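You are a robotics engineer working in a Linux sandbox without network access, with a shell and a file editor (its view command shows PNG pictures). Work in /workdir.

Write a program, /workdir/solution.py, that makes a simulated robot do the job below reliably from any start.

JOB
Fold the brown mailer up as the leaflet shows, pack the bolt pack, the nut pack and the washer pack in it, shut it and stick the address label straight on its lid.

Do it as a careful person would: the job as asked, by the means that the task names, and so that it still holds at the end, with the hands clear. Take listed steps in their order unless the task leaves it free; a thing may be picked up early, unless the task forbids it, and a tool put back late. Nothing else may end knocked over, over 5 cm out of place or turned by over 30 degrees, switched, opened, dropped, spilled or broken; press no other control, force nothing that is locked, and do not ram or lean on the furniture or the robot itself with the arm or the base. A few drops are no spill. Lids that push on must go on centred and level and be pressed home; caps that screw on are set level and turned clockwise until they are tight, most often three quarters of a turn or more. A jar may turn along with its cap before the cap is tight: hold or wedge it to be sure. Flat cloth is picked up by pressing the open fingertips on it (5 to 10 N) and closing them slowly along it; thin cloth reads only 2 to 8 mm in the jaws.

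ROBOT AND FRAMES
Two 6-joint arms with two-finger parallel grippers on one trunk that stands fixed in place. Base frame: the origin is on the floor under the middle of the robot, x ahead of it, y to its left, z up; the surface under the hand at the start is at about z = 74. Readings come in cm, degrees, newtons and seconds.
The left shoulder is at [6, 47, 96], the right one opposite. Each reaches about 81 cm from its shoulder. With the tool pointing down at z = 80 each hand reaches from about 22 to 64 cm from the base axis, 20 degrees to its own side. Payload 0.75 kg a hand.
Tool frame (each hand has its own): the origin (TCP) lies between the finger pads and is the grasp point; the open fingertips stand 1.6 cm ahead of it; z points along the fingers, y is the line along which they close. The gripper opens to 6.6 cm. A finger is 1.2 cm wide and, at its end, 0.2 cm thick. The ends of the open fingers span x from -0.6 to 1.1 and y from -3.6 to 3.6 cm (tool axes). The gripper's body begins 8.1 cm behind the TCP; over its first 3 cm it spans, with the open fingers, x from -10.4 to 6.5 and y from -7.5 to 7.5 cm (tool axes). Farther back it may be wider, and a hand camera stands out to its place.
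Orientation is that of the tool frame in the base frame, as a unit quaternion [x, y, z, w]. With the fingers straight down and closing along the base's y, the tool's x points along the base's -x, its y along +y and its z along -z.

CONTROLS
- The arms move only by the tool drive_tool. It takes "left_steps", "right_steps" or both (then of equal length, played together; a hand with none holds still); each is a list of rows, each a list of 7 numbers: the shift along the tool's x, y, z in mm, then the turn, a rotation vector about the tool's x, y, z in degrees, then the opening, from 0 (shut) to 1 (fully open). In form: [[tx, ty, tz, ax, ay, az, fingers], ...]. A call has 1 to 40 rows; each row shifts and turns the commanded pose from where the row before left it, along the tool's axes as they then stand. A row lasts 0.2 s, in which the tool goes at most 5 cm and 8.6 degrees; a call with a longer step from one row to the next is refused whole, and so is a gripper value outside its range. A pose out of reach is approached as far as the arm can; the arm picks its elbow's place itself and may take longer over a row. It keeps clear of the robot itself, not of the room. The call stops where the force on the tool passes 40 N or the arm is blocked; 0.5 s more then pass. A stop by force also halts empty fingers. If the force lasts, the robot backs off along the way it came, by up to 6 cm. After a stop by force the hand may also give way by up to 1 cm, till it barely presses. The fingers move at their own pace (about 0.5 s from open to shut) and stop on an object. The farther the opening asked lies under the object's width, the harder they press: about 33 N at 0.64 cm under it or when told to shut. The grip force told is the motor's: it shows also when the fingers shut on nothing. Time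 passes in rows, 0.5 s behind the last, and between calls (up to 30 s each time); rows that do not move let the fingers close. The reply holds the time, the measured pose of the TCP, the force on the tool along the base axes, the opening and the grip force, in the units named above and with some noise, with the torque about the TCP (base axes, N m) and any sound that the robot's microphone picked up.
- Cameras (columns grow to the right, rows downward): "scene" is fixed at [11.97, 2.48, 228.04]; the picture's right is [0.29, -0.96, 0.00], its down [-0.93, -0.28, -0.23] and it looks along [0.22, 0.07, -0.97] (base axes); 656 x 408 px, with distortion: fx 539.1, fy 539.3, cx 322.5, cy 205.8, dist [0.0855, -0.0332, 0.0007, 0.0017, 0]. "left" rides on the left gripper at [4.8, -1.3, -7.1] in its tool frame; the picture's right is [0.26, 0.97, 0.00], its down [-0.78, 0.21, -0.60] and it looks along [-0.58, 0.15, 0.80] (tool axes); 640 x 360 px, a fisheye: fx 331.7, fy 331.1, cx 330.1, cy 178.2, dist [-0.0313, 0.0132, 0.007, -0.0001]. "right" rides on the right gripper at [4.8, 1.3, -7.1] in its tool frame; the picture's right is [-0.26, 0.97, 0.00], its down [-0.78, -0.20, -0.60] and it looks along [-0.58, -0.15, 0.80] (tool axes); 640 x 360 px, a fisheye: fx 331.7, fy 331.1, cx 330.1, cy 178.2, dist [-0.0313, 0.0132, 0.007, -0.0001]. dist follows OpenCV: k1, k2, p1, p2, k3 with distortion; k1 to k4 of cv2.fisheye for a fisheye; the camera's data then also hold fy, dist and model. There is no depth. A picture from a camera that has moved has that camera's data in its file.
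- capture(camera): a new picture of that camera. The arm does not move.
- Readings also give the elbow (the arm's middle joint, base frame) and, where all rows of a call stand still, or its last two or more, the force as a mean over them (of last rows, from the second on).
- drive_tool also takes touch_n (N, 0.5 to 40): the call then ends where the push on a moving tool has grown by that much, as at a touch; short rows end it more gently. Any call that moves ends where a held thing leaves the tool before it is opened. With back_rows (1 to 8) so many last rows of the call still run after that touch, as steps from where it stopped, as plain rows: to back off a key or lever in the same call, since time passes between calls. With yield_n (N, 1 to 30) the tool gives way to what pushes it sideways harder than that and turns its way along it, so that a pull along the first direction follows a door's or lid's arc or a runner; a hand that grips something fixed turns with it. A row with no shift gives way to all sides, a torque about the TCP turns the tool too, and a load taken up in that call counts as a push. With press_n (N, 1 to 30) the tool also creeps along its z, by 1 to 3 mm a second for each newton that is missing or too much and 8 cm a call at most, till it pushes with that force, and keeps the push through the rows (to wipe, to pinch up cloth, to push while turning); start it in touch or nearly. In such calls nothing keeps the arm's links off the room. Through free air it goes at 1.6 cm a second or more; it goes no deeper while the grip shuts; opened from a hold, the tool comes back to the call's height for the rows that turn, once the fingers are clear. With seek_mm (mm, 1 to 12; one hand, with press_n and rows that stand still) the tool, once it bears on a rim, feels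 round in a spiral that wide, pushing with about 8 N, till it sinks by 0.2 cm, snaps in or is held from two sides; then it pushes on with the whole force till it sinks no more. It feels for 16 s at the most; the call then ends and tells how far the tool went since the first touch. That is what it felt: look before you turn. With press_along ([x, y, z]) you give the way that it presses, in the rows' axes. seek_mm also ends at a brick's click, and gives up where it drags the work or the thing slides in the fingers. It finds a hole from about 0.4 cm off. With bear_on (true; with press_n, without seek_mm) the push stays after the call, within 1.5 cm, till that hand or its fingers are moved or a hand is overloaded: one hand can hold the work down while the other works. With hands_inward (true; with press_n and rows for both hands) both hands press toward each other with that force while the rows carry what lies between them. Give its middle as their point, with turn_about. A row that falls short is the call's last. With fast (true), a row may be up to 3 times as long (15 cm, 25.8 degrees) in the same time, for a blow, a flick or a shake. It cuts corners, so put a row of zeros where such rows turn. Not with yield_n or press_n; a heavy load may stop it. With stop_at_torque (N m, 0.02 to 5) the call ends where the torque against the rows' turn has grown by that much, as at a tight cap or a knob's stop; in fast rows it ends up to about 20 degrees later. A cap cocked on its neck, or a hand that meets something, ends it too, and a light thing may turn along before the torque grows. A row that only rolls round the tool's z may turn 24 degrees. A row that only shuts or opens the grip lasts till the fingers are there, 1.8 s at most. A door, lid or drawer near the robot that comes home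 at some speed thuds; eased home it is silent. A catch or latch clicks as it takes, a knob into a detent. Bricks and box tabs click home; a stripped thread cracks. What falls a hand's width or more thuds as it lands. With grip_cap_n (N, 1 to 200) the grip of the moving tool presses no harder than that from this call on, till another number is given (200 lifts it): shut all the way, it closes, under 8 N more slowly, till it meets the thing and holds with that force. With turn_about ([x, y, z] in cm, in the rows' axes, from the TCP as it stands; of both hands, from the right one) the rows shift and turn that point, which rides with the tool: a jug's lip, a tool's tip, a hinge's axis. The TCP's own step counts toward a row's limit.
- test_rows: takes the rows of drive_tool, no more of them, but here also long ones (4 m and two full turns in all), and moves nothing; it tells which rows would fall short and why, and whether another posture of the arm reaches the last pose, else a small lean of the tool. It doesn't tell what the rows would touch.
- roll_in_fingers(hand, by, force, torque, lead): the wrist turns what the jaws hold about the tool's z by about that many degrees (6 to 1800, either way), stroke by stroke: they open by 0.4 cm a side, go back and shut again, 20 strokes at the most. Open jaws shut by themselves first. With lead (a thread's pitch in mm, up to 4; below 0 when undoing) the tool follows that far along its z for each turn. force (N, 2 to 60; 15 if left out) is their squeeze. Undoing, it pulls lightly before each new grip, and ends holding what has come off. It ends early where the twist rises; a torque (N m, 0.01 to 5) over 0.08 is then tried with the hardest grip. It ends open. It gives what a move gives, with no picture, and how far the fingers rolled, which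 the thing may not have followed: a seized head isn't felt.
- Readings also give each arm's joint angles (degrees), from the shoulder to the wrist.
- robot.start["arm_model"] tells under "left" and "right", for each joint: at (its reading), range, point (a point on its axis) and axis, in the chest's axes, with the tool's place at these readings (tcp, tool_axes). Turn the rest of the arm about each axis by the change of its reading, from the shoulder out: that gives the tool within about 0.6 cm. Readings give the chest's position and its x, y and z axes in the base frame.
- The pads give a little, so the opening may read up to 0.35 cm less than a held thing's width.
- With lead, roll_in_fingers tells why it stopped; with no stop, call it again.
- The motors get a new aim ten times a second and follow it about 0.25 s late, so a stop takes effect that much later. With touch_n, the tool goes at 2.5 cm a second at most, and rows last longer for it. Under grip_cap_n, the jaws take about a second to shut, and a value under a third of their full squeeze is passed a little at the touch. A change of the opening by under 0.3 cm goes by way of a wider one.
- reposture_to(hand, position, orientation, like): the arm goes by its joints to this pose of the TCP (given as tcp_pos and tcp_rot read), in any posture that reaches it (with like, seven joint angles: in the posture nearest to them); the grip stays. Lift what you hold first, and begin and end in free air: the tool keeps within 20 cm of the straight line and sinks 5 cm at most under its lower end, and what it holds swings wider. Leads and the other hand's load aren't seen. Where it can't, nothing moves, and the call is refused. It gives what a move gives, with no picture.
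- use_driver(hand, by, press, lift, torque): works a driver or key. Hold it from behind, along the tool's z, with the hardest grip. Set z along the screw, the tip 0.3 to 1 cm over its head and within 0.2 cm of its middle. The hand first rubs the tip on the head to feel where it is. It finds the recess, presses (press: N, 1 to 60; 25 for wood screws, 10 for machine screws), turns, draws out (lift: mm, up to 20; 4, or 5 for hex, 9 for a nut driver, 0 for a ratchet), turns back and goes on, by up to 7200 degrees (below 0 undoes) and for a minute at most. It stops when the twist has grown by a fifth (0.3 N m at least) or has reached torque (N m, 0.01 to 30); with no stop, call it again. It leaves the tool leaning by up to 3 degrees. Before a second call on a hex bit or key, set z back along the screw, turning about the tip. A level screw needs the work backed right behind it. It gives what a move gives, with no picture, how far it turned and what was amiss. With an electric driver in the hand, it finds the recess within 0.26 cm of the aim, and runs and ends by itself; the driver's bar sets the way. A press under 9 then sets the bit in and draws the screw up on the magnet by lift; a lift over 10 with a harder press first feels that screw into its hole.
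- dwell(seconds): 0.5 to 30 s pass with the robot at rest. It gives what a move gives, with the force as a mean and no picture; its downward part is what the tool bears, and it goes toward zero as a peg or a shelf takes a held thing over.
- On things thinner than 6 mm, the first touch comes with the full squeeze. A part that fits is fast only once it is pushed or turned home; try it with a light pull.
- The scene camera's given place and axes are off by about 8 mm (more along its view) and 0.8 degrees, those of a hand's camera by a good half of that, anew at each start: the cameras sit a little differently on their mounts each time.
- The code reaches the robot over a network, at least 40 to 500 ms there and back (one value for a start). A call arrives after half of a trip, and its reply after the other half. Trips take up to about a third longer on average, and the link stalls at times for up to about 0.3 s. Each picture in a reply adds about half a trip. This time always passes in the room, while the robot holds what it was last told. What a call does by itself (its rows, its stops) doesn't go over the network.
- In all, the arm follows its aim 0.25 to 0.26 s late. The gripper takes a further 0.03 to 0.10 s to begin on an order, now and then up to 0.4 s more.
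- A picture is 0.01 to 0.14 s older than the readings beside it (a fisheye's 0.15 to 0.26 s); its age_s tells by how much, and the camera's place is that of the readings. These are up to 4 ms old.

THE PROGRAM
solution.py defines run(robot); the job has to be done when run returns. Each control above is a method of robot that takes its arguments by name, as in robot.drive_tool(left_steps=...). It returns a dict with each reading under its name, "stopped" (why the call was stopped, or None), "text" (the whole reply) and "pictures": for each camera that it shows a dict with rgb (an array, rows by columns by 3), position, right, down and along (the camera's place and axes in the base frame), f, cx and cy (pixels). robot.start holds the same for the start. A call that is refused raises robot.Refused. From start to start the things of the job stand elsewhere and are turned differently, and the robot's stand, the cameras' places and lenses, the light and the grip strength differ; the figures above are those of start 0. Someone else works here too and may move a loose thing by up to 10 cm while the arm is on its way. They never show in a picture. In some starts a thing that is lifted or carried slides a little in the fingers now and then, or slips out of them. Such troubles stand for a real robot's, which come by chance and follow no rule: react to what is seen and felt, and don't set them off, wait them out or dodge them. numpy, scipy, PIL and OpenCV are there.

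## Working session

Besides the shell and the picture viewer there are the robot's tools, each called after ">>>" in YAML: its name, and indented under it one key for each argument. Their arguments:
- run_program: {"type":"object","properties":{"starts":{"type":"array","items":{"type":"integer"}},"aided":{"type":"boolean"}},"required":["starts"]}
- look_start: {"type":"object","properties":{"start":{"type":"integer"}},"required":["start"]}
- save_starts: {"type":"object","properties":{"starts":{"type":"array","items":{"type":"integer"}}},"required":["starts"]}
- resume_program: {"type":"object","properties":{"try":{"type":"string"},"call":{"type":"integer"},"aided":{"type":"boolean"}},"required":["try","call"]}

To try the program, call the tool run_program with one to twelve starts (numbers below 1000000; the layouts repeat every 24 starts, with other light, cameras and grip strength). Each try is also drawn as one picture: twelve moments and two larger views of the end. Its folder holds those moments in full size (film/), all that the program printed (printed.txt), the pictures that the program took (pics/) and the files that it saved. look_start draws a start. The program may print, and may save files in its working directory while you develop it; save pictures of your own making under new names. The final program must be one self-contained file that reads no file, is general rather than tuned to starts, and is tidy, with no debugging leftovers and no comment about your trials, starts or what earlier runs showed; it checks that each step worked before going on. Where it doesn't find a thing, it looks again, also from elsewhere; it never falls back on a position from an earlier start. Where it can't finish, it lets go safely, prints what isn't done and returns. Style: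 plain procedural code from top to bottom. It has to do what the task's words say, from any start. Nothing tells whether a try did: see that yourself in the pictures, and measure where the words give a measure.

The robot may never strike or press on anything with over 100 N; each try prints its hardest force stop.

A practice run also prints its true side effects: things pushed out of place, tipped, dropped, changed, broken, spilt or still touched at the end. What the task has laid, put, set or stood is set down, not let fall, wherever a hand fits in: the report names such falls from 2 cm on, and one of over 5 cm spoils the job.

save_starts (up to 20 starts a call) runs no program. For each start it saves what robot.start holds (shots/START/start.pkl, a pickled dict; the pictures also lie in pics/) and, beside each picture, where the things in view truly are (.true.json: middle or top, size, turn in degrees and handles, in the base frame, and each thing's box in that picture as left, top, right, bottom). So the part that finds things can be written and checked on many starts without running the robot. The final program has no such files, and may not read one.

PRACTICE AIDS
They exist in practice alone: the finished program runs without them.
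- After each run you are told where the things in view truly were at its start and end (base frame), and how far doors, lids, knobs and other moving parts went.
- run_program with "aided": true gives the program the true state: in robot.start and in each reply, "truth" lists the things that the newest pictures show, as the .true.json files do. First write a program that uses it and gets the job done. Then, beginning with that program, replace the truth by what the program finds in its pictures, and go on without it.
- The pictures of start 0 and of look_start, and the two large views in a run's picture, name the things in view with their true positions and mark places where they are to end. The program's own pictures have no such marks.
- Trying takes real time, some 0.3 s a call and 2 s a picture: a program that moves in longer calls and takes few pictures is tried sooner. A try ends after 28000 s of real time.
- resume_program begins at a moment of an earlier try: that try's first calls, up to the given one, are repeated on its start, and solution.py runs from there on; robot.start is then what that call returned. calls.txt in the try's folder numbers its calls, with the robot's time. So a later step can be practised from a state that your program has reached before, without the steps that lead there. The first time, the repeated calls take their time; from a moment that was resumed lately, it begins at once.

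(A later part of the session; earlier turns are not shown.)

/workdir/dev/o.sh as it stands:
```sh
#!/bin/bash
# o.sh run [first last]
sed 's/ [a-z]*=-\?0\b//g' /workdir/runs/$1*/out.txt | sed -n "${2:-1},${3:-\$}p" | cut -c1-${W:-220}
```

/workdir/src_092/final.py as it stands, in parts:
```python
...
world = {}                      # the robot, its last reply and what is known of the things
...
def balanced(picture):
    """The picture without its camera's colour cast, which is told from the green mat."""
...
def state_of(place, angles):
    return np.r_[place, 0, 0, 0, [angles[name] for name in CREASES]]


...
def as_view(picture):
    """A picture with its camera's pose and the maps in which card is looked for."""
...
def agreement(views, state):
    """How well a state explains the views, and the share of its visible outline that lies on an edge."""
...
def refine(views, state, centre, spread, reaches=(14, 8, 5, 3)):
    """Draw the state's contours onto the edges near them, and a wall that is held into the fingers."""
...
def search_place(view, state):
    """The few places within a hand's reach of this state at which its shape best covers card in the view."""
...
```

View /workdir/runs/092_start148/film/10_1044s.png

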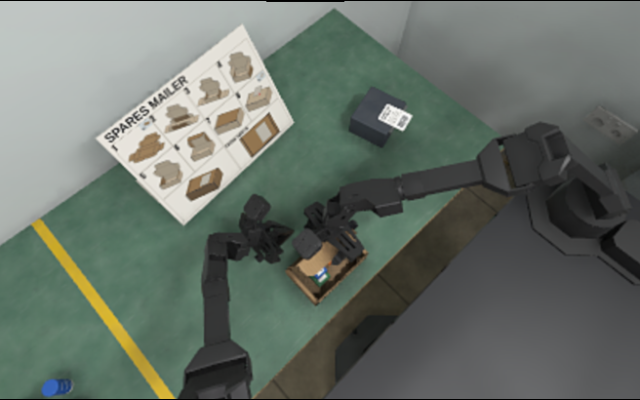

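```bash
cd /workdir; cat src/10_arm.py | sed -n 95,330p; python3 - <<'E'
import glob,re
for d in sorted(glob.glob('runs/092_*')):
    L=[l.split() for l in open(d+'/calls.txt')]
    s=''.join({'drive_tool':'d','reposture_to':'R','dwell':'w','capture':'C'}.get(l[3],'?') for l in L)
    for m in re.finditer(r'wC([dR]{15,})w[dR]+wC',s):
        if m.start()>430: print(d[-3:],m.start()+2,m.group(1),[round(float(L[i][1])-float(L[i-1][1]),1) for i in range(m.start(1),m.end(1))])
E
```

```text
    except world['robot'].Refused as refusal:
        arm.update(before)
        say('refused', hand, before['aim'], q)
        if not splits:
            raise Setback(str(refusal))
        for stop in ((before['aim'] + q) / 2, q):
            reposture(hand, stop, splits - 1)


def anchor(hands):
    """Send the arms to the commanded poses that are on record, so that the record is exact."""
    hands = list(hands)
    for _ in range(8):
        hand = hands.pop(0)
        p, R = arms[hand]['command']
        like = np.insert(arms[hand]['aim'] - arms[hand]['offsets'], 2, 0.0)
        world['reply'] = world['robot'].reposture_to(hand=hand, position=p.tolist(), orientation=Rotation.from_matrix(R).as_quat().tolist(),
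                                                     like=like.tolist())
        if 'left the tool' in (world['reply']['stopped'] or ''):
            hands = [hand, OTHER[hand]]
        elif world['reply']['stopped'] or not hands:
            break
    take_stock()


def take_stock():
    """After a move that was cut short, guess the commanded poses from the readings."""
    reply = world['reply']
    short = [hand for hand in HANDS if reply['stopped'] or hand + ' hand out of reach' in reply['text']]
    for hand in short:
        q = read_joints(hand)
        arms[hand].update(command=chain(hand, q - sag(hand, q))[2:], aim=joints(hand), lead=np.zeros(6), bias=np.zeros(6),
                          push=np.zeros(3))
    if reply['stopped']:
        raise Setback(reply['stopped'])


def give(hand, q, push):
    """How far past q each joint must be sent for the fingertips to push with this force."""
    points, axes, p, R = chain(hand, q)
    return GIVE * (np.cross(axes, p + TIP * R[:, 2] - points) @ push) / 100


def rows_for(hand, route):
    """Rows that take the hand through these (true joint angles, opening, push), allowing for sag and friction,
    and the arm's record after each of them."""
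    arm = arms[hand]
    rows, states = [], []
    for q, opening, push in route:
        change = q - arm['aim']
        arm['lead'] = np.clip(arm['lead'] + 12 * change * FRICTION, -FRICTION, FRICTION)
        goal_p, goal_R = chain(hand, q - arm['offsets'] + arm['lead'] + arm['bias'] + give(hand, q, push) - sag(hand, q))[2:]
        p, R = arm['command']
        shift, turn = R.T @ (goal_p - p), spin_of(R.T @ goal_R)
        shift *= min(1.0, 4.9 / (np.linalg.norm(shift) + 1e-9))
        turn *= min(1.0, 8.4 / (np.linalg.norm(turn) + 1e-9))
        rows.append([*(10 * shift).tolist(), *turn.tolist(), float(np.clip(opening, 0, 1))])
        arm.update(command=(p + R @ shift, R @ spin(turn)), aim=q, opening=opening, push=push)
        states.append(dict(arm))
    return rows, states


def play(routes, **options):
    """Play a route for one hand or for both.

    Card that loses touch with a finger ends a call too; the route then goes on, and the caller checks the grip."""
    length = max(len(route) for route in routes.values())
    routes = {hand: route + route[-1:] * (length - len(route)) for hand, route in routes.items()}
    done = 0
    while done < length:
        played = {hand: rows_for(hand, route[done:done + 40]) for hand, route in routes.items()}
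        world['reply'] = world['robot'].drive_tool(**{hand + '_steps': rows for hand, (rows, _) in played.items()}, **options)
        world['clicked'] |= 'heard: click' in world['reply']['text']
        lost = re.search(r'in row (\d+).*left the tool', world['reply']['text'])
        count = int(lost[1]) if lost else 40
        if lost:
            for hand, (_, states) in played.items():
                arms[hand].update(states[min(count, len(states)) - 1])
            anchor(HANDS)
        else:
            take_stock()
        done += count


def plan(hand, poses, speed=12.0, turn_speed=35.0, start=None):
    """A route along straight lines through the poses (TCP, axes, gap or None, push), at cm/s and degrees/s."""
    q, opening, push = start or standing(hand)
    route = []
    for goal_p, goal_R, gap, goal_push in poses:
        p, R = chain(hand, q)[2:]
        turn = spin_of(R.T @ goal_R)
        first_opening, goal_opening = opening, opening if gap is None else gap / FULL_GAP
        first_push = push
        count = int(np.ceil(max(np.linalg.norm(goal_p - p) / speed, np.linalg.norm(turn) / turn_speed,
                                np.linalg.norm(goal_push - push) / 20, 0.1) / 0.2 - 0.01))
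        for k in np.arange(1, count + 1) / count:
            last, q = q, solve(hand, p + k * (goal_p - p), R @ spin(k * turn), q)
            if q is None or np.abs(q - last).max() > 45:
                raise Setback('the %s hand cannot reach %s' % (hand, np.round(goal_p, 1)))
            opening, push = first_opening + k * (goal_opening - first_opening), first_push + k * (goal_push - first_push)
            route.append((q, opening, push))
    return route


def standing(hand):
    return arms[hand]['aim'], arms[hand]['opening'], arms[hand]['push']


def move(hand, poses, speed=12.0, turn_speed=35.0, **options):
    play({hand: plan(hand, poses, speed, turn_speed)}, **options)


def together(steps, speed):
    """Move both hands in step; each step holds a pose for either hand."""
    routes = {hand: [standing(hand)] for hand in HANDS}
    for step in steps:
        ways = {hand: np.linalg.norm(step[hand][0] - chain(hand, routes[hand][-1][0])[2]) + 1e-3 for hand in HANDS}
        seconds = max(0.4, *(way / speed for way in ways.values()))
        parts = {hand: plan(hand, [step[hand]], ways[hand] / seconds, start=routes[hand][-1]) for hand in HANDS}
        for hand, part in parts.items():
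            routes[hand] += part + part[-1:] * (max(map(len, parts.values())) - len(part))
    play({hand: route[1:] for hand, route in routes.items()})


def wait(seconds):
    world['reply'] = world['robot'].dwell(seconds=seconds)


def lag(hand):
    """How far the TCP lies from where it was sent."""
    return tool_pose(hand)[0] - chain(hand, arms[hand]['aim'])[2]


def settle(hand, tolerance=0.12, tries=3):
    """In free air, trim the command until the hand stands where it was sent."""
    arm = arms[hand]
    for _ in range(tries):
        if np.linalg.norm(lag(hand)) < tolerance:
            return
        error = arm['aim'] - joints(hand)
        lead = np.clip(arm['lead'] + 12 * error * FRICTION, -FRICTION, FRICTION)
        arm['bias'] = np.clip(arm['bias'] + np.where(lead * arm['lead'] > 0, 0.8, 0.4) * error, -2, 2)
        arm['lead'] = lead
        play({hand: [standing(hand)] * 2})


144 488 ddddddddddddddddd [1.8, 1.2, 1.1, 1.2, 3.8, 2.4, 1.3, 1.4, 1.2, 1.1, 1.2, 1.2, 1.3, 0.9, 1.5, 1.0, 1.4]
145 497 dddddddddddddddd [1.5, 1.0, 1.0, 4.0, 2.2, 1.2, 1.2, 1.0, 1.0, 1.0, 1.0, 0.8, 0.8, 1.0, 1.0, 1.2]
148 535 dddddddddddRRRdddd [1.5, 1.0, 4.1, 2.3, 1.4, 1.8, 1.5, 1.8, 1.3, 1.0, 1.1, 1.0, 1.3, 1.4, 1.5, 1.6, 1.1, 1.9]
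148 603 dddddddddddRRddd [1.5, 2.9, 2.2, 1.0, 1.3, 1.7, 1.0, 1.4, 1.4, 1.4, 1.3, 0.9, 1.3, 1.8, 1.3, 1.4]
148 670 ddddddddRRdddRRdddd [1.6, 1.0, 2.9, 2.2, 1.0, 1.3, 1.7, 1.1, 1.4, 1.0, 0.8, 1.1, 1.5, 0.8, 1.4, 1.4, 1.5, 1.8, 1.9]
148 747 ddddddddddRRddddddd [1.6, 1.1, 1.0, 1.0, 3.3, 2.2, 1.6, 1.2, 1.8, 1.0, 1.3, 1.6, 1.7, 1.4, 0.8, 0.8, 1.1, 1.0, 1.2]
149 539 dddddddRRdddddRRddd [1.9, 1.1, 4.1, 2.4, 1.8, 1.3, 1.7, 1.5, 1.4, 1.7, 2.0, 1.7, 1.6, 0.8, 1.4, 1.5, 1.4, 1.4, 1.3]
149 596 ddddddddddddddd [1.6, 1.1, 3.3, 2.3, 1.1, 1.1, 1.1, 1.2, 0.8, 1.2, 0.9, 0.9, 0.9, 1.1, 1.3]
152 542 ddddddRRddddddddd [1.5, 1.0, 3.7, 2.2, 1.8, 1.7, 1.3, 1.3, 0.7, 1.1, 0.7, 1.1, 0.8, 1.1, 1.0, 0.9, 1.2]
153 537 ddddddddRRdddddddd [2.6, 1.4, 1.4, 4.2, 2.6, 1.6, 1.6, 1.9, 1.1, 1.9, 2.4, 2.7, 1.6, 1.5, 1.5, 1.8, 2.0, 2.4]
153 649 ddddddddddddddd [2.0, 1.4, 3.4, 2.6, 1.4, 1.4, 1.4, 1.4, 1.2, 1.4, 1.2, 1.2, 1.4, 1.5, 1.8]
155 511 dddddddddddddddd [1.5, 1.1, 1.0, 4.0, 2.2, 1.7, 0.9, 1.0, 1.0, 1.0, 1.0, 0.8, 0.7, 1.3, 1.3, 1.1]
157 474 dddddddddddddddd [1.7, 1.0, 1.0, 4.0, 2.2, 1.7, 1.1, 1.0, 1.2, 1.0, 1.0, 0.8, 0.8, 1.6, 1.0, 1.4]
160 533 ddddddddddddddd [1.5, 0.9, 4.2, 2.2, 1.2, 1.3, 0.9, 1.0, 0.9, 1.0, 0.8, 0.8, 1.0, 1.0, 1.2]
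```

```bash
cd /workdir; cat > /tmp/pre.py <<'E'
import sys, glob, json, re, cv2, numpy as np, importlib.util
spec=importlib.util.spec_from_file_location('S','/workdir/src_092/final.py'); S=importlib.util.module_from_spec(spec); spec.loader.exec_module(S)
from scipy.spatial.transform import Rotation
S.camera_pose=lambda p,*a,**k:(np.array(p['position']),Rotation.from_matrix(np.column_stack([p['right'],p['down'],p['along']])).as_matrix())
S.holds=lambda h:False
A=dict.fromkeys(S.CREASES,90.0); A.update({'front':86,'back':86,'left wing':96,'right wing':96})
def load(f):
    p=json.load(open(f[:-3]+'json')); p['rgb']=cv2.imread(f)[:,:,::-1]; p['camera']=f.split('_')[-1][:-4]; return S.balanced(p)
run=sys.argv[1]
S.world.clear(); S.world.update(table=74.0)
fs=sorted(glob.glob('/workdir/runs/092_start%s/pics/*.png'%run))
fs=[f for f in fs if f.split('/')[-1][:3].isdigit()]
if len(sys.argv)>2: sel=[f for f in fs if f.split('/')[-1][:3] in sys.argv[2].split(',')]
else:
    J=[json.load(open(f[:-3]+'json')) for f in fs]
    i=[i for i,(f,j) in enumerate(zip(fs,J)) if 'right' in f and i>len(fs)*0.6 and int(fs[min(i+1,len(fs)-1)].split('/')[-1][:3])-int(f.split('/')[-1][:3])>=21][0]
    sel=[fs[i-1]]
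for f in sel:
    v=[S.as_view(load(f))]
    spread=np.r_[2.,2.,8.,1.5,4,4,[15. if n in('lid','flap','left wing','right wing') else 4. if n in ('back','front') else 2. for n in S.CREASES]]
    fits=[]
    for l in (0,17):
        st=S.state_of(np.array([42.5,2,-90.]),{**A,'lid':l,'flap':63})
        for dz in (-1.5,0,1.5):
            s=st.copy(); s[3]=dz
            for x in S.search_place(v[0],s)[:2]:
                s=st.copy(); s[:6]=x[:6]
                s=S.refine(v,s,s,spread,(20,12,7,4,3)); fits.append((*S.agreement(v,s),s))
    sc,q,s=max(fits,key=lambda r:r[0]); a=dict(zip(S.CREASES,s[6:]))
    print(run,f.split('/')[-1],'q%.2f'%q,np.round(s[:6],1),{k:int(round(a[k])) for k in ('front','back','lid','flap','left wing','right wing')},flush=True)
E
nproc; (for r in 144 145 149 150 152 155 157 160 161; do echo $r; done; echo 148 581,620,623,639; echo 153 586,624,627,643,681; echo 149 625,643) | xargs -P 6 -L1 env OMP_NUM_THREADS=1 python3 /tmp/pre.py 2>&1 | sort
```

```text
2
144 536_right.png q0.99 [ 42.3   0.8 -87.9  -0.3  -0.2  -1.3] {'front': 88, 'back': 87, 'lid': 2, 'flap': 64, 'left wing': 101, 'right wing': 97}
145 542_right.png q0.78 [ 44.1   1.  -90.3  -1.2   0.3  -0.9] {'front': 87, 'back': 87, 'lid': 0, 'flap': 60, 'left wing': 96, 'right wing': 95}
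148 581_right.png q0.96 [ 42.9   2.6 -93.8   0.6   0.2   2.1] {'front': 86, 'back': 86, 'lid': -2, 'flap': 63, 'left wing': 99, 'right wing': 95}
148 620_right.png q0.86 [ 38.6  -0.6 -86.3  -0.   -0.4   1.3] {'front': 87, 'back': 87, 'lid': 24, 'flap': 66, 'left wing': 96, 'right wing': 99}
148 623_right.png q0.85 [ 38.3  -0.8 -85.6   1.2   0.7   1.8] {'front': 87, 'back': 87, 'lid': 26, 'flap': 64, 'left wing': 96, 'right wing': 96}
148 639_right.png q0.97 [ 42.7   2.  -92.6   1.1  -0.1   0.6] {'front': 88, 'back': 88, 'lid': 25, 'flap': 72, 'left wing': 96, 'right wing': 99}
149 585_right.png q0.98 [ 46.   -0.5 -93.   -1.2   0.1  -1.7] {'front': 88, 'back': 86, 'lid': 1, 'flap': 64, 'left wing': 101, 'right wing': 95}
149 625_right.png q0.94 [ 38.4   1.2 -90.5   0.2  -0.    1.1] {'front': 88, 'back': 88, 'lid': 14, 'flap': 74, 'left wing': 96, 'right wing': 96}
149 643_right.png q0.97 [ 41.7   1.8 -89.    0.2  -1.2   0.4] {'front': 88, 'back': 87, 'lid': 16, 'flap': 77, 'left wing': 97, 'right wing': 94}
150 603_right.png q0.89 [ 42.    2.1 -91.6  -0.9   0.4  -1.3] {'front': 88, 'back': 87, 'lid': -1, 'flap': 63, 'left wing': 100, 'right wing': 95}
152 590_right.png q0.92 [ 43.4   2.1 -84.9  -0.6   1.7  -0.2] {'front': 88, 'back': 87, 'lid': 2, 'flap': 60, 'left wing': 98, 'right wing': 95}
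153 586_right.png q0.75 [ 45.4   4.7 -95.8   1.9   0.4   4.7] {'front': 88, 'back': 87, 'lid': -3, 'flap': 64, 'left wing': 95, 'right wing': 95}
153 624_right.png q0.77 [ 40.7   5.5 -96.5   1.2  -0.4   2.4] {'front': 87, 'back': 87, 'lid': 19, 'flap': 63, 'left wing': 96, 'right wing': 95}
153 627_right.png q0.87 [ 39.5   5.3 -95.2   3.   -0.4  -0. ] {'front': 87, 'back': 87, 'lid': 24, 'flap': 64, 'left wing': 96, 'right wing': 99}
153 643_right.png q0.67 [ 45.2   4.8 -96.1   2.1   1.5   4.1] {'front': 85, 'back': 87, 'lid': 21, 'flap': 63, 'left wing': 95, 'right wing': 100}
153 681_right.png q0.80 [ 40.1   4.5 -93.4   2.5  -0.4   2.2] {'front': 87, 'back': 87, 'lid': 20, 'flap': 69, 'left wing': 96, 'right wing': 96}
155 555_right.png q0.92 [ 43.7   3.3 -90.6   0.9   0.4   4.1] {'front': 85, 'back': 87, 'lid': -3, 'flap': 60, 'left wing': 95, 'right wing': 95}
157 518_right.png q0.66 [ 43.7   0.8 -88.   -1.7   1.3  -2.4] {'front': 87, 'back': 87, 'lid': 2, 'flap': 61, 'left wing': 97, 'right wing': 95}
160 577_right.png q0.91 [ 43.6   2.9 -91.3   0.4   0.3   2.3] {'front': 84, 'back': 87, 'lid': -1, 'flap': 59, 'left wing': 99, 'right wing': 97}
161 562_right.png q0.83 [ 41.3   0.7 -92.5  -0.7   0.2  -2.4] {'front': 87, 'back': 87, 'lid': -1, 'flap': 61, 'left wing': 99, 'right wing': 95}
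```

```bash
cd /workdir; ls runs | tail -26 | tr '\n' ' '; cat /tmp/o.sh; for r in $(ls runs | grep -E '^(089|090|091)_'); do echo == $r; awk '$1>465{printf "%.1f%s ", $2-p, substr($4,1,1)} {p=$2}' runs/$r/calls.txt; echo; /tmp/o.sh $r | cut -c1-230 | head -40; done
```

```text
081_start140 081_start141 081_start142 081_start143 082_start107 083_start107 084_start107 085_start107 086_start107 087_start107 088_start107 089_start107 090_start107 091_start107 092_start144 092_start145 092_start146 092_start148 092_start149 092_start150 092_start152 092_start153 092_start155 092_start157 092_start160 092_start161 #!/bin/bash
for d in "$@"; do echo == $d; cat /workdir/runs/$d/out.txt | sed -E 's/ (lfe|lbe|low|lwt|liw|rfe|rbe|row|rwt|riw|llw|rlw)=[^ ]*//g' | grep -v -E "^CHECK|^END" | cut -c1-170; done
== 089_start107
1.1r 1.0r 3.2d 1.3d 1.4r 2.0r 1.3r 1.3d 1.7r 1.3d 0.3c 1.4d 1.4r 1.3r 1.4d 0.2c 1.4d 1.4r 1.4r 1.5d 1.2d 1.9d 2.0d 1.3d 1.4d 2.4d 1.3d 1.2d 1.2d 0.9d 1.2d 0.9d 1.0d 0.9d 1.4d 1.8d 4.7d 2.4d 1.9d 1.3d 1.5r 1.4r 1.4d 0.2c 1.7r 1.4d 0.2c 6.2r 1.4d 0.2c 2.8r 1.4d 0.2c 2.3r 1.3d 2.9r 1.3d 0.3c 1.8d 1.1d 1.6d 0.9d 1.2d 1.0d 2.4d 0.9d 1.2d 1.2d 1.2d 1.2d 0.9d 1.1d 1.9d 1.4d 1.8d 4.7d 2.4d 1.9d 1.0d 1.6r 1.3d 0.2c 2.0r 1.4d 0.3c 3.0r 1.4d 0.2c 
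== 089_start107
   line 476 [ 43.1   1.7 -88.9] q0.47 err[-0.1 -0.2 -0. ] {'back': (85, 85), 'lid': (0, -1)}
   inspect 481 [ 43.    1.9 -89.5] q0.94 err[-0.2 -0.  -0.7] {'back': (85, 85), 'lid': (0, -1)}
   miss [ 0.24 -0.13 -0.35] [0. 0. 0.]
488 t909 steered r lag[ 0.2 -0.1 -0.3] F[10  8  0] g4.40 l lag[-0.1 -0.3  0.1] F[-5  2  2] g0.00 | ([43.7, 2.1, 74.1], -89.0, 0) bw=91 l=9 tf=87
   miss [ 0.3  -0.2   0.04] [-0.17  0.09  0.24]
489 t910 steered r lag[ 0.5 -0.3 -0.2] F[11  7  1] g4.44 l lag[-0.1 -0.3  0.1] F[-4  2  1] g0.00 | ([43.7, 2.1, 74.1], -89.0, 0) bw=92 l=17 tf=85
   miss [ 0.05 -0.09 -0.11] [-0.38  0.23  0.22]
490 t912 steered r lag[ 0.4 -0.3 -0.3] F[9 7 1] g4.44 l lag[-0.1 -0.3  0.1] F[-4  2  2] g0.00 | ([43.7, 2.1, 74.1], -89.0, 0) bw=92 l=28 tf=84
   miss [-0.2   0.02 -0.19] [-0.42  0.29  0.29]
492 t915 steered r lag[ 0.2 -0.3 -0.5] F[-6 -7  3] g4.44 l lag[0.  0.1 0.3] F[-12   7   5] g0.00 | ([43.6, 2.1, 74.1], -89.0, 0) fw=90 bw=92 l=40 tf=82
   miss [-0.34  0.15 -0.13] [-0.28  0.28  0.43]
493 t916 steered r lag[-0.1 -0.1 -0.6] F[-8 -8  4] g4.44 l lag[0.  0.  0.3] F[-12   8   4] g0.00 | ([43.6, 2.1, 74.1], -89.0, 0) fw=90 bw=92 l=50 tf=82
   miss [-0.55  0.29 -0.09] [-0.04  0.17  0.52]
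494 t918 steered r lag[-0.5  0.1 -0.6] F[-9 -9  6] g4.44 l lag[0.  0.  0.3] F[-10   6   4] g0.00 | ([43.7, 2.1, 74.1], -89.0, 0) fw=90 bw=92 l=58 tf=82
   miss [-0.41  0.31 -0.06] [ 0.35 -0.03  0.58]
495 t919 steered r lag[-0.8  0.3 -0.6] F[ -9 -10   4] g4.44 l lag[0.  0.  0.3] F[-11   6   4] g0.00 | ([43.7, 2.1, 74.1], -89.0, 0) fw=90 bw=92 l=61 tf=80
   miss [-0.29  0.1  -0.44] [ 0.63 -0.25  0.63]
496 t920 steered r lag[-0.9  0.4 -1.1] F[ 8 12  0] g4.44 l lag[0.1 0.  0.3] F[-9  6  4] g0.00 | ([43.8, 2.0, 74.1], -88.0, 0) fw=90 bw=92 l=70 tf=76
   miss [-0.09  0.01 -0.13] [ 0.84 -0.32  0.94]
497 t921 steered r lag[-0.9  0.3 -1.1] F[ 8 12  0] g4.44 l lag[ 0.1 -0.   0.4] F[-9  6  3] g0.00 | ([43.8, 2.0, 74.1], -88.0, 0) fw=90 bw=92 l=72 tf=76
   miss [ 0.   -0.08 -0.05] [ 0.9  -0.33  1.03]
498 t922 steered r lag[-0.9  0.3 -1.1] F[2 5 4] g4.40 l lag[ 0.1 -0.   0.4] F[-9  6  3] g0.00 | ([43.8, 2.0, 74.1], -88.0, 0) fw=90 bw=92 l=76 tf=71
   miss [ 0.29 -0.15  0.08] [ 0.9  -0.27  1.06]
499 t923 steered r lag[-0.6  0.1 -1. ] F[6 8 2] g4.92 l lag[ 0.1 -0.   0.4] F[-8  6  4] g0.00 | ([43.8, 2.0, 74.1], -88.0, 0) fw=90 bw=92 l=78 tf=64
   miss [ 0.52 -0.29  0.05] [ 0.7  -0.17  1.01]
500 t924 steered r lag[-0.2 -0.1 -1. ] F[ 8 11 -1] g5.44 l lag[ 0.1 -0.   0.4] F[-9  5  4] g0.00 | ([43.8, 2.0, 74.1], -88.0, 0) fw=90 bw=92 l=83 tf=63
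501 t926 home r lag[ 0.6 -0.3  0.3] F[ 1  0 22] g6.36 | ([43.8, 2.0, 74.1], -88.0, 0) fw=91 bw=92 l=86 tf=44
   inspect 512 [ 42.8   1.9 -87.9] q0.64 err[-0.4  0.1  0.9] {'lid': (51, 52), 'back': (92, 92)}
   inspect 515 [ 42.8   1.7 -88.1] q0.65 err[-0.3 -0.1  0.7] {'lid': (51, 52), 'back': (91, 92)}
   inspect 518 [ 42.8   1.7 -88.3] q0.73 err[-0.3 -0.1  0.5] {'lid': (53, 52), 'back': (91, 92)}
NOT DONE shut the lid
   line 523 [ 43.    2.  -89.3] q1.00 err[-0.1  0.3 -0.5] {'back': (91, 92), 'lid': (53, 52)}
   miss [-0.13  0.25  0.14] [0. 0. 0.]
527 t970 steered r lag[-0.1  0.3  0.1] F[-8 -8  2] g4.37 l lag[-0.   0.   0.1] F[ 4 -2 -4] g0.00 | ([44.3, 2.0, 74.1], -88.0, 0) fw=92 bw=92 l=57 tf=52
   miss [-0.01  0.09  0.04] [ 0.09 -0.18 -0.09]
528 t971 steered r lag[-0.1  0.3  0.1] F[-8 -8  2] g4.37 l lag[-0.  -0.   0.1] F[ 5 -2 -3] g0.00 | ([44.9, 2.0, 74.1], -86.0, 0) fw=92 bw=92 l=60 tf=52
   miss [ 0.41 -0.33 -0.1 ] [ 0.1  -0.24 -0.12]
529 t972 steered r lag[ 0.3 -0.1  0. ] F[-8 -8  2] g4.37 l lag[-0.  -0.   0.1] F[ 5 -2 -3] g0.00 | ([44.9, 2.0, 74.1], -86.0, 0) fw=92 bw=92 l=60 tf=52
   miss [-0.12  0.03  0.12] [-0.19 -0.01 -0.05]
== 090_start107
1.1r 1.0r 3.3d 1.3d 1.4r 1.9r 1.4r 1.3d 4.7r 1.3d 0.3c 1.4d 1.4r 1.3r 1.3d 0.2c 1.2r 1.3d 1.3r 1.4r 1.3d 0.2c 1.9d 1.1d 2.0d 1.9d 1.4d 1.3d 2.4d 1.3d 1.7d 1.3d 1.2d 0.9d 1.3d 1.0d 0.9d 1.5d 1.4d 2.3d 4.7d 2.4d 1.9d 1.1d 1.6r 1.3d 0.3c 2.0r 1.3d 0.3c 2.9r 1.3d 0.2c 
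== 090_start107
   line 476 [ 43.3   2.  -89.1] q0.49 err[ 0.1  0.1 -0.1] {'back': (85, 85), 'lid': (0, -1)}
   inspect 481 [ 43.2   2.  -89.8] q0.94 err[-0.   0.1 -0.8] {'back': (85, 85), 'lid': (0, -1)}
   line 487 [ 43.3   2.  -89.5] q0.93 err[ 0.   0.1 -0.5] {'back': (85, 85), 'lid': (0, -1)}
   miss [ 0.24 -0.12 -0.29] [0. 0. 0.]
491 t915 steered r lag[ 0.2 -0.1 -0.3] F[ 7  5 -2] g4.40 l lag[ 0.  -0.1  0.2] F[-8  3  3] g0.00 | ([43.7, 2.1, 74.1], -89.0, 0) bw=92 l=9 tf=88
   miss [ 0.41 -0.24  0.07] [-0.17  0.08  0.2 ]
492 t916 steered r lag[ 0.6 -0.3 -0.1] F[11  7  1] g4.44 l lag[ 0.1 -0.1  0.2] F[-8  3  3] g0.00 | ([43.7, 2.1, 74.1], -89.0, 0) fw=90 bw=92 l=16 tf=87
   miss [ 0.21 -0.17 -0.07] [-0.46  0.25  0.15]
493 t917 steered r lag[ 0.7 -0.4 -0.2] F[9 6 0] g4.44 l lag[ 0.  -0.1  0.2] F[-7  2  2] g0.00 | ([43.7, 2.1, 74.1], -89.0, 0) fw=90 bw=92 l=27 tf=88
   miss [-0.2   0.01 -0.15] [-0.6   0.36  0.2 ]
495 t921 steered r lag[ 0.4 -0.3 -0.4] F[-8 -7  4] g4.44 l lag[-0.   0.1  0.3] F[-12   8   4] g0.00 | ([43.7, 2.1, 74.1], -89.0, 0) fw=90 bw=92 l=38 tf=85
   miss [-0.37  0.27 -0.19] [-0.46  0.35  0.31]
496 t923 steered r lag[ 0.1 -0.1 -0.5] F[-3 -4  4] g4.40 l lag[0.  0.  0.3] F[-12   8   4] g0.00 | ([43.7, 2.1, 74.1], -89.0, 0) fw=90 bw=92 l=48 tf=86
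   miss [-0.6   0.26 -0.09] [-0.2   0.16  0.44]
497 t924 steered r lag[-0.4  0.1 -0.5] F[-9 -8  5] g4.40 l lag[0.  0.  0.3] F[-11   7   4] g0.00 | ([43.7, 2.1, 74.1], -89.0, 0) fw=90 bw=92 l=53 tf=89
   miss [-0.52  0.25  0.08] [ 0.22 -0.02  0.5 ]
498 t925 steered r lag[-0.7  0.3 -0.4] F[-10  -9   6] g4.44 l lag[0.  0.  0.3] F[-11   7   4] g0.00 | ([44.0, 2.1, 74.1], -90.0, 0) fw=90 bw=92 l=58 tf=93
   miss [-0.17  0.16 -0.2 ] [ 0.59 -0.2   0.45]
499 t926 steered r lag[-0.8  0.4 -0.6] F[ 6 12  0] g4.40 l lag[0.2 0.1 0.3] F[-12   7   4] g0.00 | ([44.3, 2.0, 74.1], -88.0, 0) fw=90 bw=92 l=64 tf=94
   miss [-0.23  0.02 -0.31] [ 0.7  -0.3   0.59]
500 t928 steered r lag[-0.9  0.3 -0.9] F[ 6 10  0] g4.44 l lag[0.2 0.  0.3] F[-3  3  2] g0.00 | ([44.3, 1.9, 74.1], -88.0, 0) fw=90 bw=92 l=70 tf=90
   miss [-0.07 -0.03  0.09] [ 0.86 -0.32  0.8 ]
501 t928 steered r lag[-0.9  0.3 -0.7] F[-10  -8   4] g4.40 l lag[0.2 0.  0.3] F[-3  3  2] g0.00 | ([44.3, 1.9, 74.1], -88.0, 0) fw=90 bw=92 l=71 tf=88
   miss [ 0.   -0.04 -0.02] [ 0.91 -0.3   0.74]
502 t929 steered r lag[-0.9  0.3 -0.8] F[-10  -8   5] g4.37 l lag[0.2 0.  0.3] F[-4  3  2] g0.00 | ([44.3, 1.9, 74.1], -88.0, 0) fw=90 bw=92 l=76 tf=74
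   miss [ 0.43 -0.16  0.07] [ 0.91 -0.27  0.75]
503 t931 steered r lag[-0.5  0.1 -0.7] F[-8 -8  4] g4.88 l lag[0.2 0.  0.3] F[-2  2  2] g0.00 | ([44.4, 1.9, 74.1], -88.0, 0) fw=90 bw=92 l=79 tf=64
   miss [ 0.58 -0.27  0.08] [ 0.61 -0.16  0.7 ]
504 t932 steered r lag[-0.  -0.1 -0.6] F[-8 -9  4] g5.37 l lag[0.2 0.  0.3] F[-2  3  3] g0.00 | ([44.4, 1.9, 74.1], -88.0, 0) fw=90 bw=92 l=83 tf=63
505 t935 home r lag[ 0.8 -0.2  0.3] F[-4 -4 19] g6.14 | ([44.4, 1.9, 74.1], -88.0, 0) fw=91 bw=92 l=86 tf=43
   inspect 515 [ 43.7   1.8 -87.4] q0.73 err[-0.   0.1 -0.4] {'lid': (51, 52), 'back': (92, 92)}
   inspect 518 [ 43.7   1.7 -87.3] q0.73 err[-0.   0.  -0.4] {'lid': (52, 52), 'back': (91, 92)}
NOT DONE shut the lid
FAILED GiveUp('could not shut the lid') 
== 091_start107
1.1r 1.0r 3.2d 1.6d 1.3r 2.0r 1.3r 1.3d 1.7r 1.3d 0.3c 1.8d 1.1d 1.2d 1.1d 4.2d 2.3d 1.5d 1.8d 1.2d 1.1d 1.0d 1.0d 0.9d 1.0d 0.9d 1.2d 1.6d 4.7d 2.3d 2.1d 1.3d 1.5r 1.5r 1.3d 0.2c 1.7r 1.4d 0.2c 
== 091_start107
   line 476 [ 43.2   1.7 -89.4] q0.61 err[-0.1 -0.2  0.4] {'back': (85, 85), 'lid': (0, -1)}
481 t902 lid r lag[ 0.5 -0.1  0.2] F[10  7  1] g4.44 | ([43.7, 2.1, 74.1], -90.0, 0) fw=90 bw=92 l=23 tf=92
   miss [0.23 0.   0.11] [0. 0. 0.]
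483 t906 steered r lag[0.2 0.  0.1] F[-7 -8  5] g4.44 l lag[0.4 0.4 0.3] F[-11   8   5] g0.00 | ([43.7, 2.1, 74.1], -90.0, 0) bw=92 l=32 tf=94
   miss [ 0.07  0.07 -0.04] [-0.16 -0.   -0.08]
484 t908 steered r lag[0.2 0.1 0. ] F[-8 -9  4] g4.44 l lag[0.4 0.4 0.3] F[-10   7   6] g0.00 | ([43.7, 2.1, 74.1], -90.0, 0) fw=90 bw=92 l=42 tf=98
   miss [-0.19  0.07 -0.04] [-0.21 -0.05 -0.05]
485 t909 steered r lag[0.  0.1 0. ] F[-6 -5  6] g4.44 l lag[0.4 0.3 0.3] F[-10   7   6] g0.00 | ([43.7, 2.1, 74.1], -90.0, 0) fw=90 bw=92 l=49 tf=101
   miss [-0.33  0.12 -0.03] [-0.07 -0.1  -0.02]
486 t910 steered r lag[-0.3  0.2 -0. ] F[ -9 -10   7] g4.44 l lag[0.4 0.3 0.4] F[-9  6  5] g0.00 | ([43.7, 2.1, 74.1], -90.0, 0) fw=90 bw=92 l=56 tf=106
   miss [-0.28  0.16 -0.23] [ 0.16 -0.19 -0.  ]
487 t911 steered r lag[-0.4  0.4 -0.2] F[6 9 2] g4.44 l lag[0.4 0.3 0.4] F[-9  7  4] g0.00 | ([43.7, 2.1, 74.1], -90.0, 0) fw=90 bw=92 l=62 tf=107
   miss [-0.23  0.14 -0.26] [ 0.35 -0.3   0.16]
488 t912 steered r lag[-0.6  0.4 -0.4] F[ 6 10  0] g4.48 l lag[0.4 0.3 0.4] F[-7  6  3] g0.00 | ([43.7, 2.1, 74.1], -89.0, 0) fw=90 bw=92 l=67 tf=106
   miss [-0.03  0.09  0.1 ] [ 0.51 -0.4   0.34]
489 t913 steered r lag[-0.5  0.5 -0.2] F[ 5 10  2] g4.48 l lag[0.4 0.3 0.4] F[-7  6  4] g0.00 | ([43.7, 2.1, 74.1], -89.0, 0) fw=90 bw=92 l=68 tf=106
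   miss [-0.06  0.08  0.24] [ 0.54 -0.46  0.27]
490 t914 steered r lag[-0.6  0.5 -0. ] F[-9 -8  6] g4.44 l lag[0.4 0.2 0.4] F[-8  5  4] g0.00 | ([43.7, 2.1, 74.1], -89.0, 0) fw=90 bw=92 l=72 tf=102
   miss [ 0.35 -0.25 -0.15] [ 0.58 -0.52  0.1 ]
491 t915 steered r lag[-0.2  0.3 -0.3] F[-7 -6  3] g5.03 l lag[0.4 0.2 0.4] F[-7  4  3] g0.00 | ([43.7, 2.0, 74.1], -89.0, 0) fw=90 bw=92 l=80 tf=98
   miss [ 0.52 -0.35 -0.15] [ 0.34 -0.35  0.21]
492 t916 steered r lag[ 0.2 -0.  -0.4] F[4 4 5] g5.70 l lag[0.4 0.2 0.4] F[-7  5  3] g0.00 | ([43.7, 2.0, 74.1], -89.0, 0) fw=89 bw=92 l=84 tf=95
493 t918 home r lag[ 0.7 -0.4 -0.2] F[-1 -2 16] g6.14 | ([43.6, 2.0, 74.1], -90.0, 0) fw=89 bw=92 l=91 tf=88
   inspect 504 [ 42.8   1.9 -88.4] q0.90 err[-0.3  0.   0.5] {'lid': (90, 91), 'back': (91, 92)}
504 t936 DONE shut the lid  | ([43.5, 2.1, 74.1], -89.0, 0) bw=92 l=91
```

```bash
cd /workdir; sed -n 1,94p src/10_arm.py; grep -n "def lid_place" -A8 src/*.py; cat dev/dry.py | head -70; cat mk.sh; cat dev/lid.py 2>/dev/null | head -40
```

```text
# ---------------------------------------------------------------- arms

def chain(hand, q):
    """Joint points, joint axes, TCP and tool axes at the joint angles q."""
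    arm = arms[hand]
    turn, shift = np.eye(3), np.zeros(3)
    points, axes = [], []
    for point, axis, angle in zip(arm['points'], arm['axes'], q - arm['at']):
        points.append(turn @ point + shift)
        axes.append(turn @ axis)
        step = spin(axis * angle)
        shift = turn @ (point - step @ point) + shift
        turn = turn @ step
    return np.array(points), np.array(axes), turn @ arm['tcp'] + shift, turn @ arm['tool']


def solve(hand, p, R, q):
    """The joint angles near q that give this pose, or None."""
    q = np.array(q, float)
    for _ in range(60):
        points, axes, now_p, now_R = chain(hand, q)
        error = np.r_[p - now_p, 20 * np.radians(spin_of(R @ now_R.T))]
        if np.linalg.norm(error) < 0.003:
            limits = arms[hand]['limits']
            read = q - arms[hand]['offsets']
            inside = np.all(read > limits[:, 0] + 2) and np.all(read < limits[:, 1] - 2)
            return q if inside and read[2] > 24 else None
        J = np.vstack([np.cross(axes, now_p - points).T, 20 * axes.T])
        step = np.degrees(np.linalg.solve(J.T @ J + 0.05 * np.eye(6), J.T @ error))
        q += step * min(1.0, 20 / (np.abs(step).max() + 1e-9))
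    return None


def sag(hand, q):
    """How far each joint hangs past its command under the arm's own weight."""
    points, axes, p, R = chain(hand, q)
    masses = ((0.4 * points[1] + 0.6 * points[2], 0.8, 2), (0.5 * (points[2] + points[4]), 0.75, 3),
              (0.6 * points[4] + 0.4 * p - 1.2 * R[:, 0], 0.75, 6))
    torque = np.zeros(6)
    for centre, mass, count in masses:
        torque[:count] += np.sum(np.cross(centre - points[:count], -0.098 * mass * EZ) * axes[:count], axis=1)
    return SAG * torque


def read_joints(hand):
    """The joint readings, refined by the finer reading of the TCP."""
    reply = world['reply']
    q = np.array(reply[hand + '_joint angles'], float)[JOINTS]
    points, axes, p, _ = chain(hand, q)
    J = np.radians(np.cross(axes, p - points).T)
    return q + J.T @ np.linalg.solve(J @ J.T + 0.01 * np.eye(3), np.array(reply[hand + '_tcp_pos']) - p)


def joints(hand):
    return read_joints(hand) + arms[hand]['offsets']


def tool_pose(hand):
    """Where the tool truly is."""
    return chain(hand, joints(hand))[2:]


def finger_gap(hand):
    return world['reply'][hand + '_finger_gap']


def set_up_arms(robot):
    world.clear()
    world.update(robot=robot, reply=robot.start, table=74.0, place=None, packs={}, locked=set(), clicked=False,
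                 obstacles={'trunk': TRUNK})
    chest = np.array(robot.start['chest position'], float)
    chest_axes = np.array(robot.start['chest axes'], float)
    for hand in HANDS:
        model = robot.start['arm_model'][hand]
        axes = np.array(model['axis'], float)[JOINTS] @ chest_axes
        arms[hand] = dict(points=np.array(model['point'], float)[JOINTS] @ chest_axes + chest,
                          axes=axes / np.linalg.norm(axes, axis=1, keepdims=True),
                          at=np.array(model['at'], float)[JOINTS], limits=np.array(model['range'], float)[JOINTS],
                          tcp=np.array(model['tcp'], float) @ chest_axes + chest,
                          tool=Rotation.from_matrix((np.array(model['tool_axes']) @ chest_axes).T).as_matrix(),
                          offsets=np.zeros(6), mount=np.zeros(6), bias=np.zeros(6), lead=np.zeros(6), opening=1.0,
                          push=np.zeros(3), held=None, way_back=None)
        arms[hand]['aim'] = read_joints(hand)
    for hand in HANDS:
        reposture(hand, joints(hand))


def reposture(hand, q, splits=3):
    """Swing the arm straight through its joints' angles to q; a swing that is refused is made in halves."""
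    arm, before = arms[hand], dict(arms[hand])
    lead = np.clip(12 * (q - joints(hand)) * FRICTION, -FRICTION, FRICTION)
    arm.update(command=chain(hand, q - arm['offsets'] + lead - sag(hand, q))[2:], aim=q, bias=np.zeros(6), lead=lead, push=np.zeros(3))
    try:
        anchor([hand])
src/55_blank.py:103:def lid_place():
src/55_blank.py-104-    return np.array([42.5, max(2.0, feeder_edge() + 26), -90.0])
src/55_blank.py-105-
src/55_blank.py-106-
src/55_blank.py-107-HANDHOLDS = [((-16.6, 0), (16.6, 0)), ((0, -7.4), (0, 22.2)), ((-10.4, -7.6), (9.4, 16)), ((10.4, -7.6), (-9.4, 16)), ((0, -2), (0, 21.5))]
src/55_blank.py-108-
src/55_blank.py-109-
src/55_blank.py-110-def sliding_way(goal):
src/55_blank.py-111-    """Places through which the blank turns about its middle and moves to the goal."""
# kinematic dry run of the whole job on layouts: dry.py n1 n2 ...
import sys, inspect as I
exec(open('/workdir/dev/off.py').read()); exec(open('/workdir/dev/lay.py').read())
PAN='-p' in sys.argv
def play(routes,**o):
    for h,route in routes.items():
        worst={}
        for q,op,_ in route[::2]+route[-1:]:
            c,r=arm_balls(h,q,op*FULL_GAP); oc,orr=arm_balls(OTHER[h],arms[OTHER[h]]['aim'],arms[OTHER[h]]['opening']*FULL_GAP)
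            d=panel_distances(c) if PAN else {}
            for v in d.values(): v[TIP_BALLS]=99
            d.update({k.upper():v for k,v in obstacle_distances(c).items()})
            d['OTHER']=np.min(np.linalg.norm(c[:,None]-oc,axis=2)-orr,axis=1)
            for n,pl in world['packs'].items():
                if pl[1]>30 and 'pack' not in world['what']: d['PACK']=np.minimum(d.get('PACK',99),np.linalg.norm(np.maximum(np.abs((c-[pl[0],pl[1],75])@spin(pl[2]*EZ))-np.array(PACKS[n])/2,0),axis=1))
            for n,v in d.items(): worst[n]=min(worst.get(n,99),np.min(v-r))
        who=[f.function for f in I.stack()[1:5] if f.function not in('reposture','move','<module>','main')]
        bad=' '.join('%s %.1f'%(n,v) for n,v in sorted(worst.items(),key=lambda t:t[1]) if v<(2.7 if n=='TRUNK' else 1.0 if n.isupper() else 0.0))
        if 'label' in world['what'] and bad.startswith('FEEDER'): bad=''
        if bad: print('  ',world['what'],h[0],who[0],bad)
        world['rows']=world.get('rows',0)+len(route)+3
        arms[h].update(aim=route[-1][0],opening=route[-1][1],push=route[-1][2])
def reposture(h,q):
    play({h:[(arms[h]['aim']+k*(q-arms[h]['aim']),arms[h]['opening'],NO_PUSH) for k in np.linspace(0,1,8)]})
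def nothing(*a,**k): pass
settle=wait=note=check=look=mark=check_hold=tag=compare=compare_packs=compare_label=nothing
def say(*a):
    if a[0] in ('NOT DONE','SETBACK','SETBACK in check','stroke','first place','pitch','no pack way') or (a[0]=='lean' and a[1:]!=(22,0.8)) or (a[0]=='roll' and a[1]!=-100) or (a[0]=='steeper' and a[1]): print('  ',*a)
def finger_gap(h): return 5.0 if 'lift' in world['what'] else 3.0 if 'pack' in world['what'] else arms[h]['opening']*FULL_GAP+0.3
def holds(h): return arms[h]['held'] is not None
def joints(h): return arms[h].get('aim')
def lag(h): return np.zeros(3)
def track(*a,**k): return state_of(world['place'],world['angles']),1.0
def spot_pack(p,name,lift=0): return world['packs'][name].copy()
def slid_in_fingers(n): return 0.0
def spot_label(p): return world['label']
def label_in_fingers(p): return np.zeros(3)
def find_sheet(*a): return 1.0,np.zeros(3)
_lk=look_from
def look_from(h,eye,pts,others=()):
    _lk(h,eye,pts,others); p,R=tool_pose(h); sh=share_in_sight(h,(pts-p)@R); off=np.linalg.norm(p+R@camera_on_tool(h)[0]-eye)
    if '-v' in sys.argv and (sh<.8 or off>1): print('   view',world['what'],h,'%.2f %.0f'%(sh,off))
_mp=lay_pack
def lay_pack(name,a,down):
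    _mp(name,a,down); p,R=down[:2]; world['packs'][name]=np.r_[(p+R@fingertip())[:2],np.degrees(np.arctan2(R[0,1],-R[1,1]))]
_dp=drag_pack
def drag_pack(name):
    print('   drag',name); _dp(name); world['packs'][name][:2]-=11*unit(world['packs'][name][:2]-[42,38])
_rep=repeat
def repeat(what,*a): world['what']=what; return _rep(what,*a)
DR=[a[2:] for a in sys.argv if a.startswith('-d')]
if DR:
    DR=np.array(eval(DR[0]),float); _tp,_lp,_ct=tray_place,lid_place,clear_table
    def tray_place(s): return _tp(s)+DR
    def lid_place(): return _lp()+DR
    def clear_table(): _ct(); world['place']=world['place']+DR
for n in [int(a) for a in sys.argv[1:] if a.isdigit()]:
    world['what']=''; rp=reposture; reposture=nothing; load_start(n); reposture=rp; L=layout(n); t=time.time()
    for h in HANDS: arms[h]['aim']=read_joints(h)
    joints_=joints
    world.update(what='',angles=dict.fromkeys(CREASES,0.0),seen=dict.fromkeys(CREASES,0.0),place=L['brown mailer'],packs={k:L[k] for k in PACKS})
    mark_leaflet(leaflet_foot([balanced(dict(world['robot'].start['pictures']['scene'],camera='scene'))])); mark_label(np.r_[L['address label'],81.5])
    world['table edge']=min(29.0, outline_at(world['place'])[:, 0].min())
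    print('START',n,'leaflet %.0f feeder %.0f'%(world['leaflet'][0][0],feeder_edge()),L['brown mailer'],'views',[len(calibration_views(h,in_base((0,4,0)))) for h in HANDS])
    try:
        for h in HANDS: go_home(h)
        clear_table()
        if '-c' in sys.argv: continue
        fold_tray(); pack_mailer(); shut_mailer(); label_mailer()
    except Exception as e: print('   FAILED',world['what'],repr(e),'' if isinstance(e,(GiveUp,Setback)) else traceback.format_exc())
#!/bin/bash
# mk.sh experiment.py [try/checkpoint]
cd /workdir; cat src/[0-9]*.py dev/devlib.py dev/common.py dev/$1 > solution.py
[ -n "$2" ] && echo "RESUME='$2'" >> solution.py
python3 -c "import ast;ast.parse(open('solution.py').read())"; date
exec(open('/workdir/dev/vis.py').read().replace('def main','def main0'))
def main(robot):
    world['clicked']=False; world['locked']=set(world['locked'])
    anchor(HANDS)
    fold('shut the lid', 'right', None, [(shut_lid,)], {'lid': (86, 110)}, 1)
RESUME='071_start%s/turn_the_right_wing_in'%re.search(r'start(\d+)',os.getcwd())[1]
```

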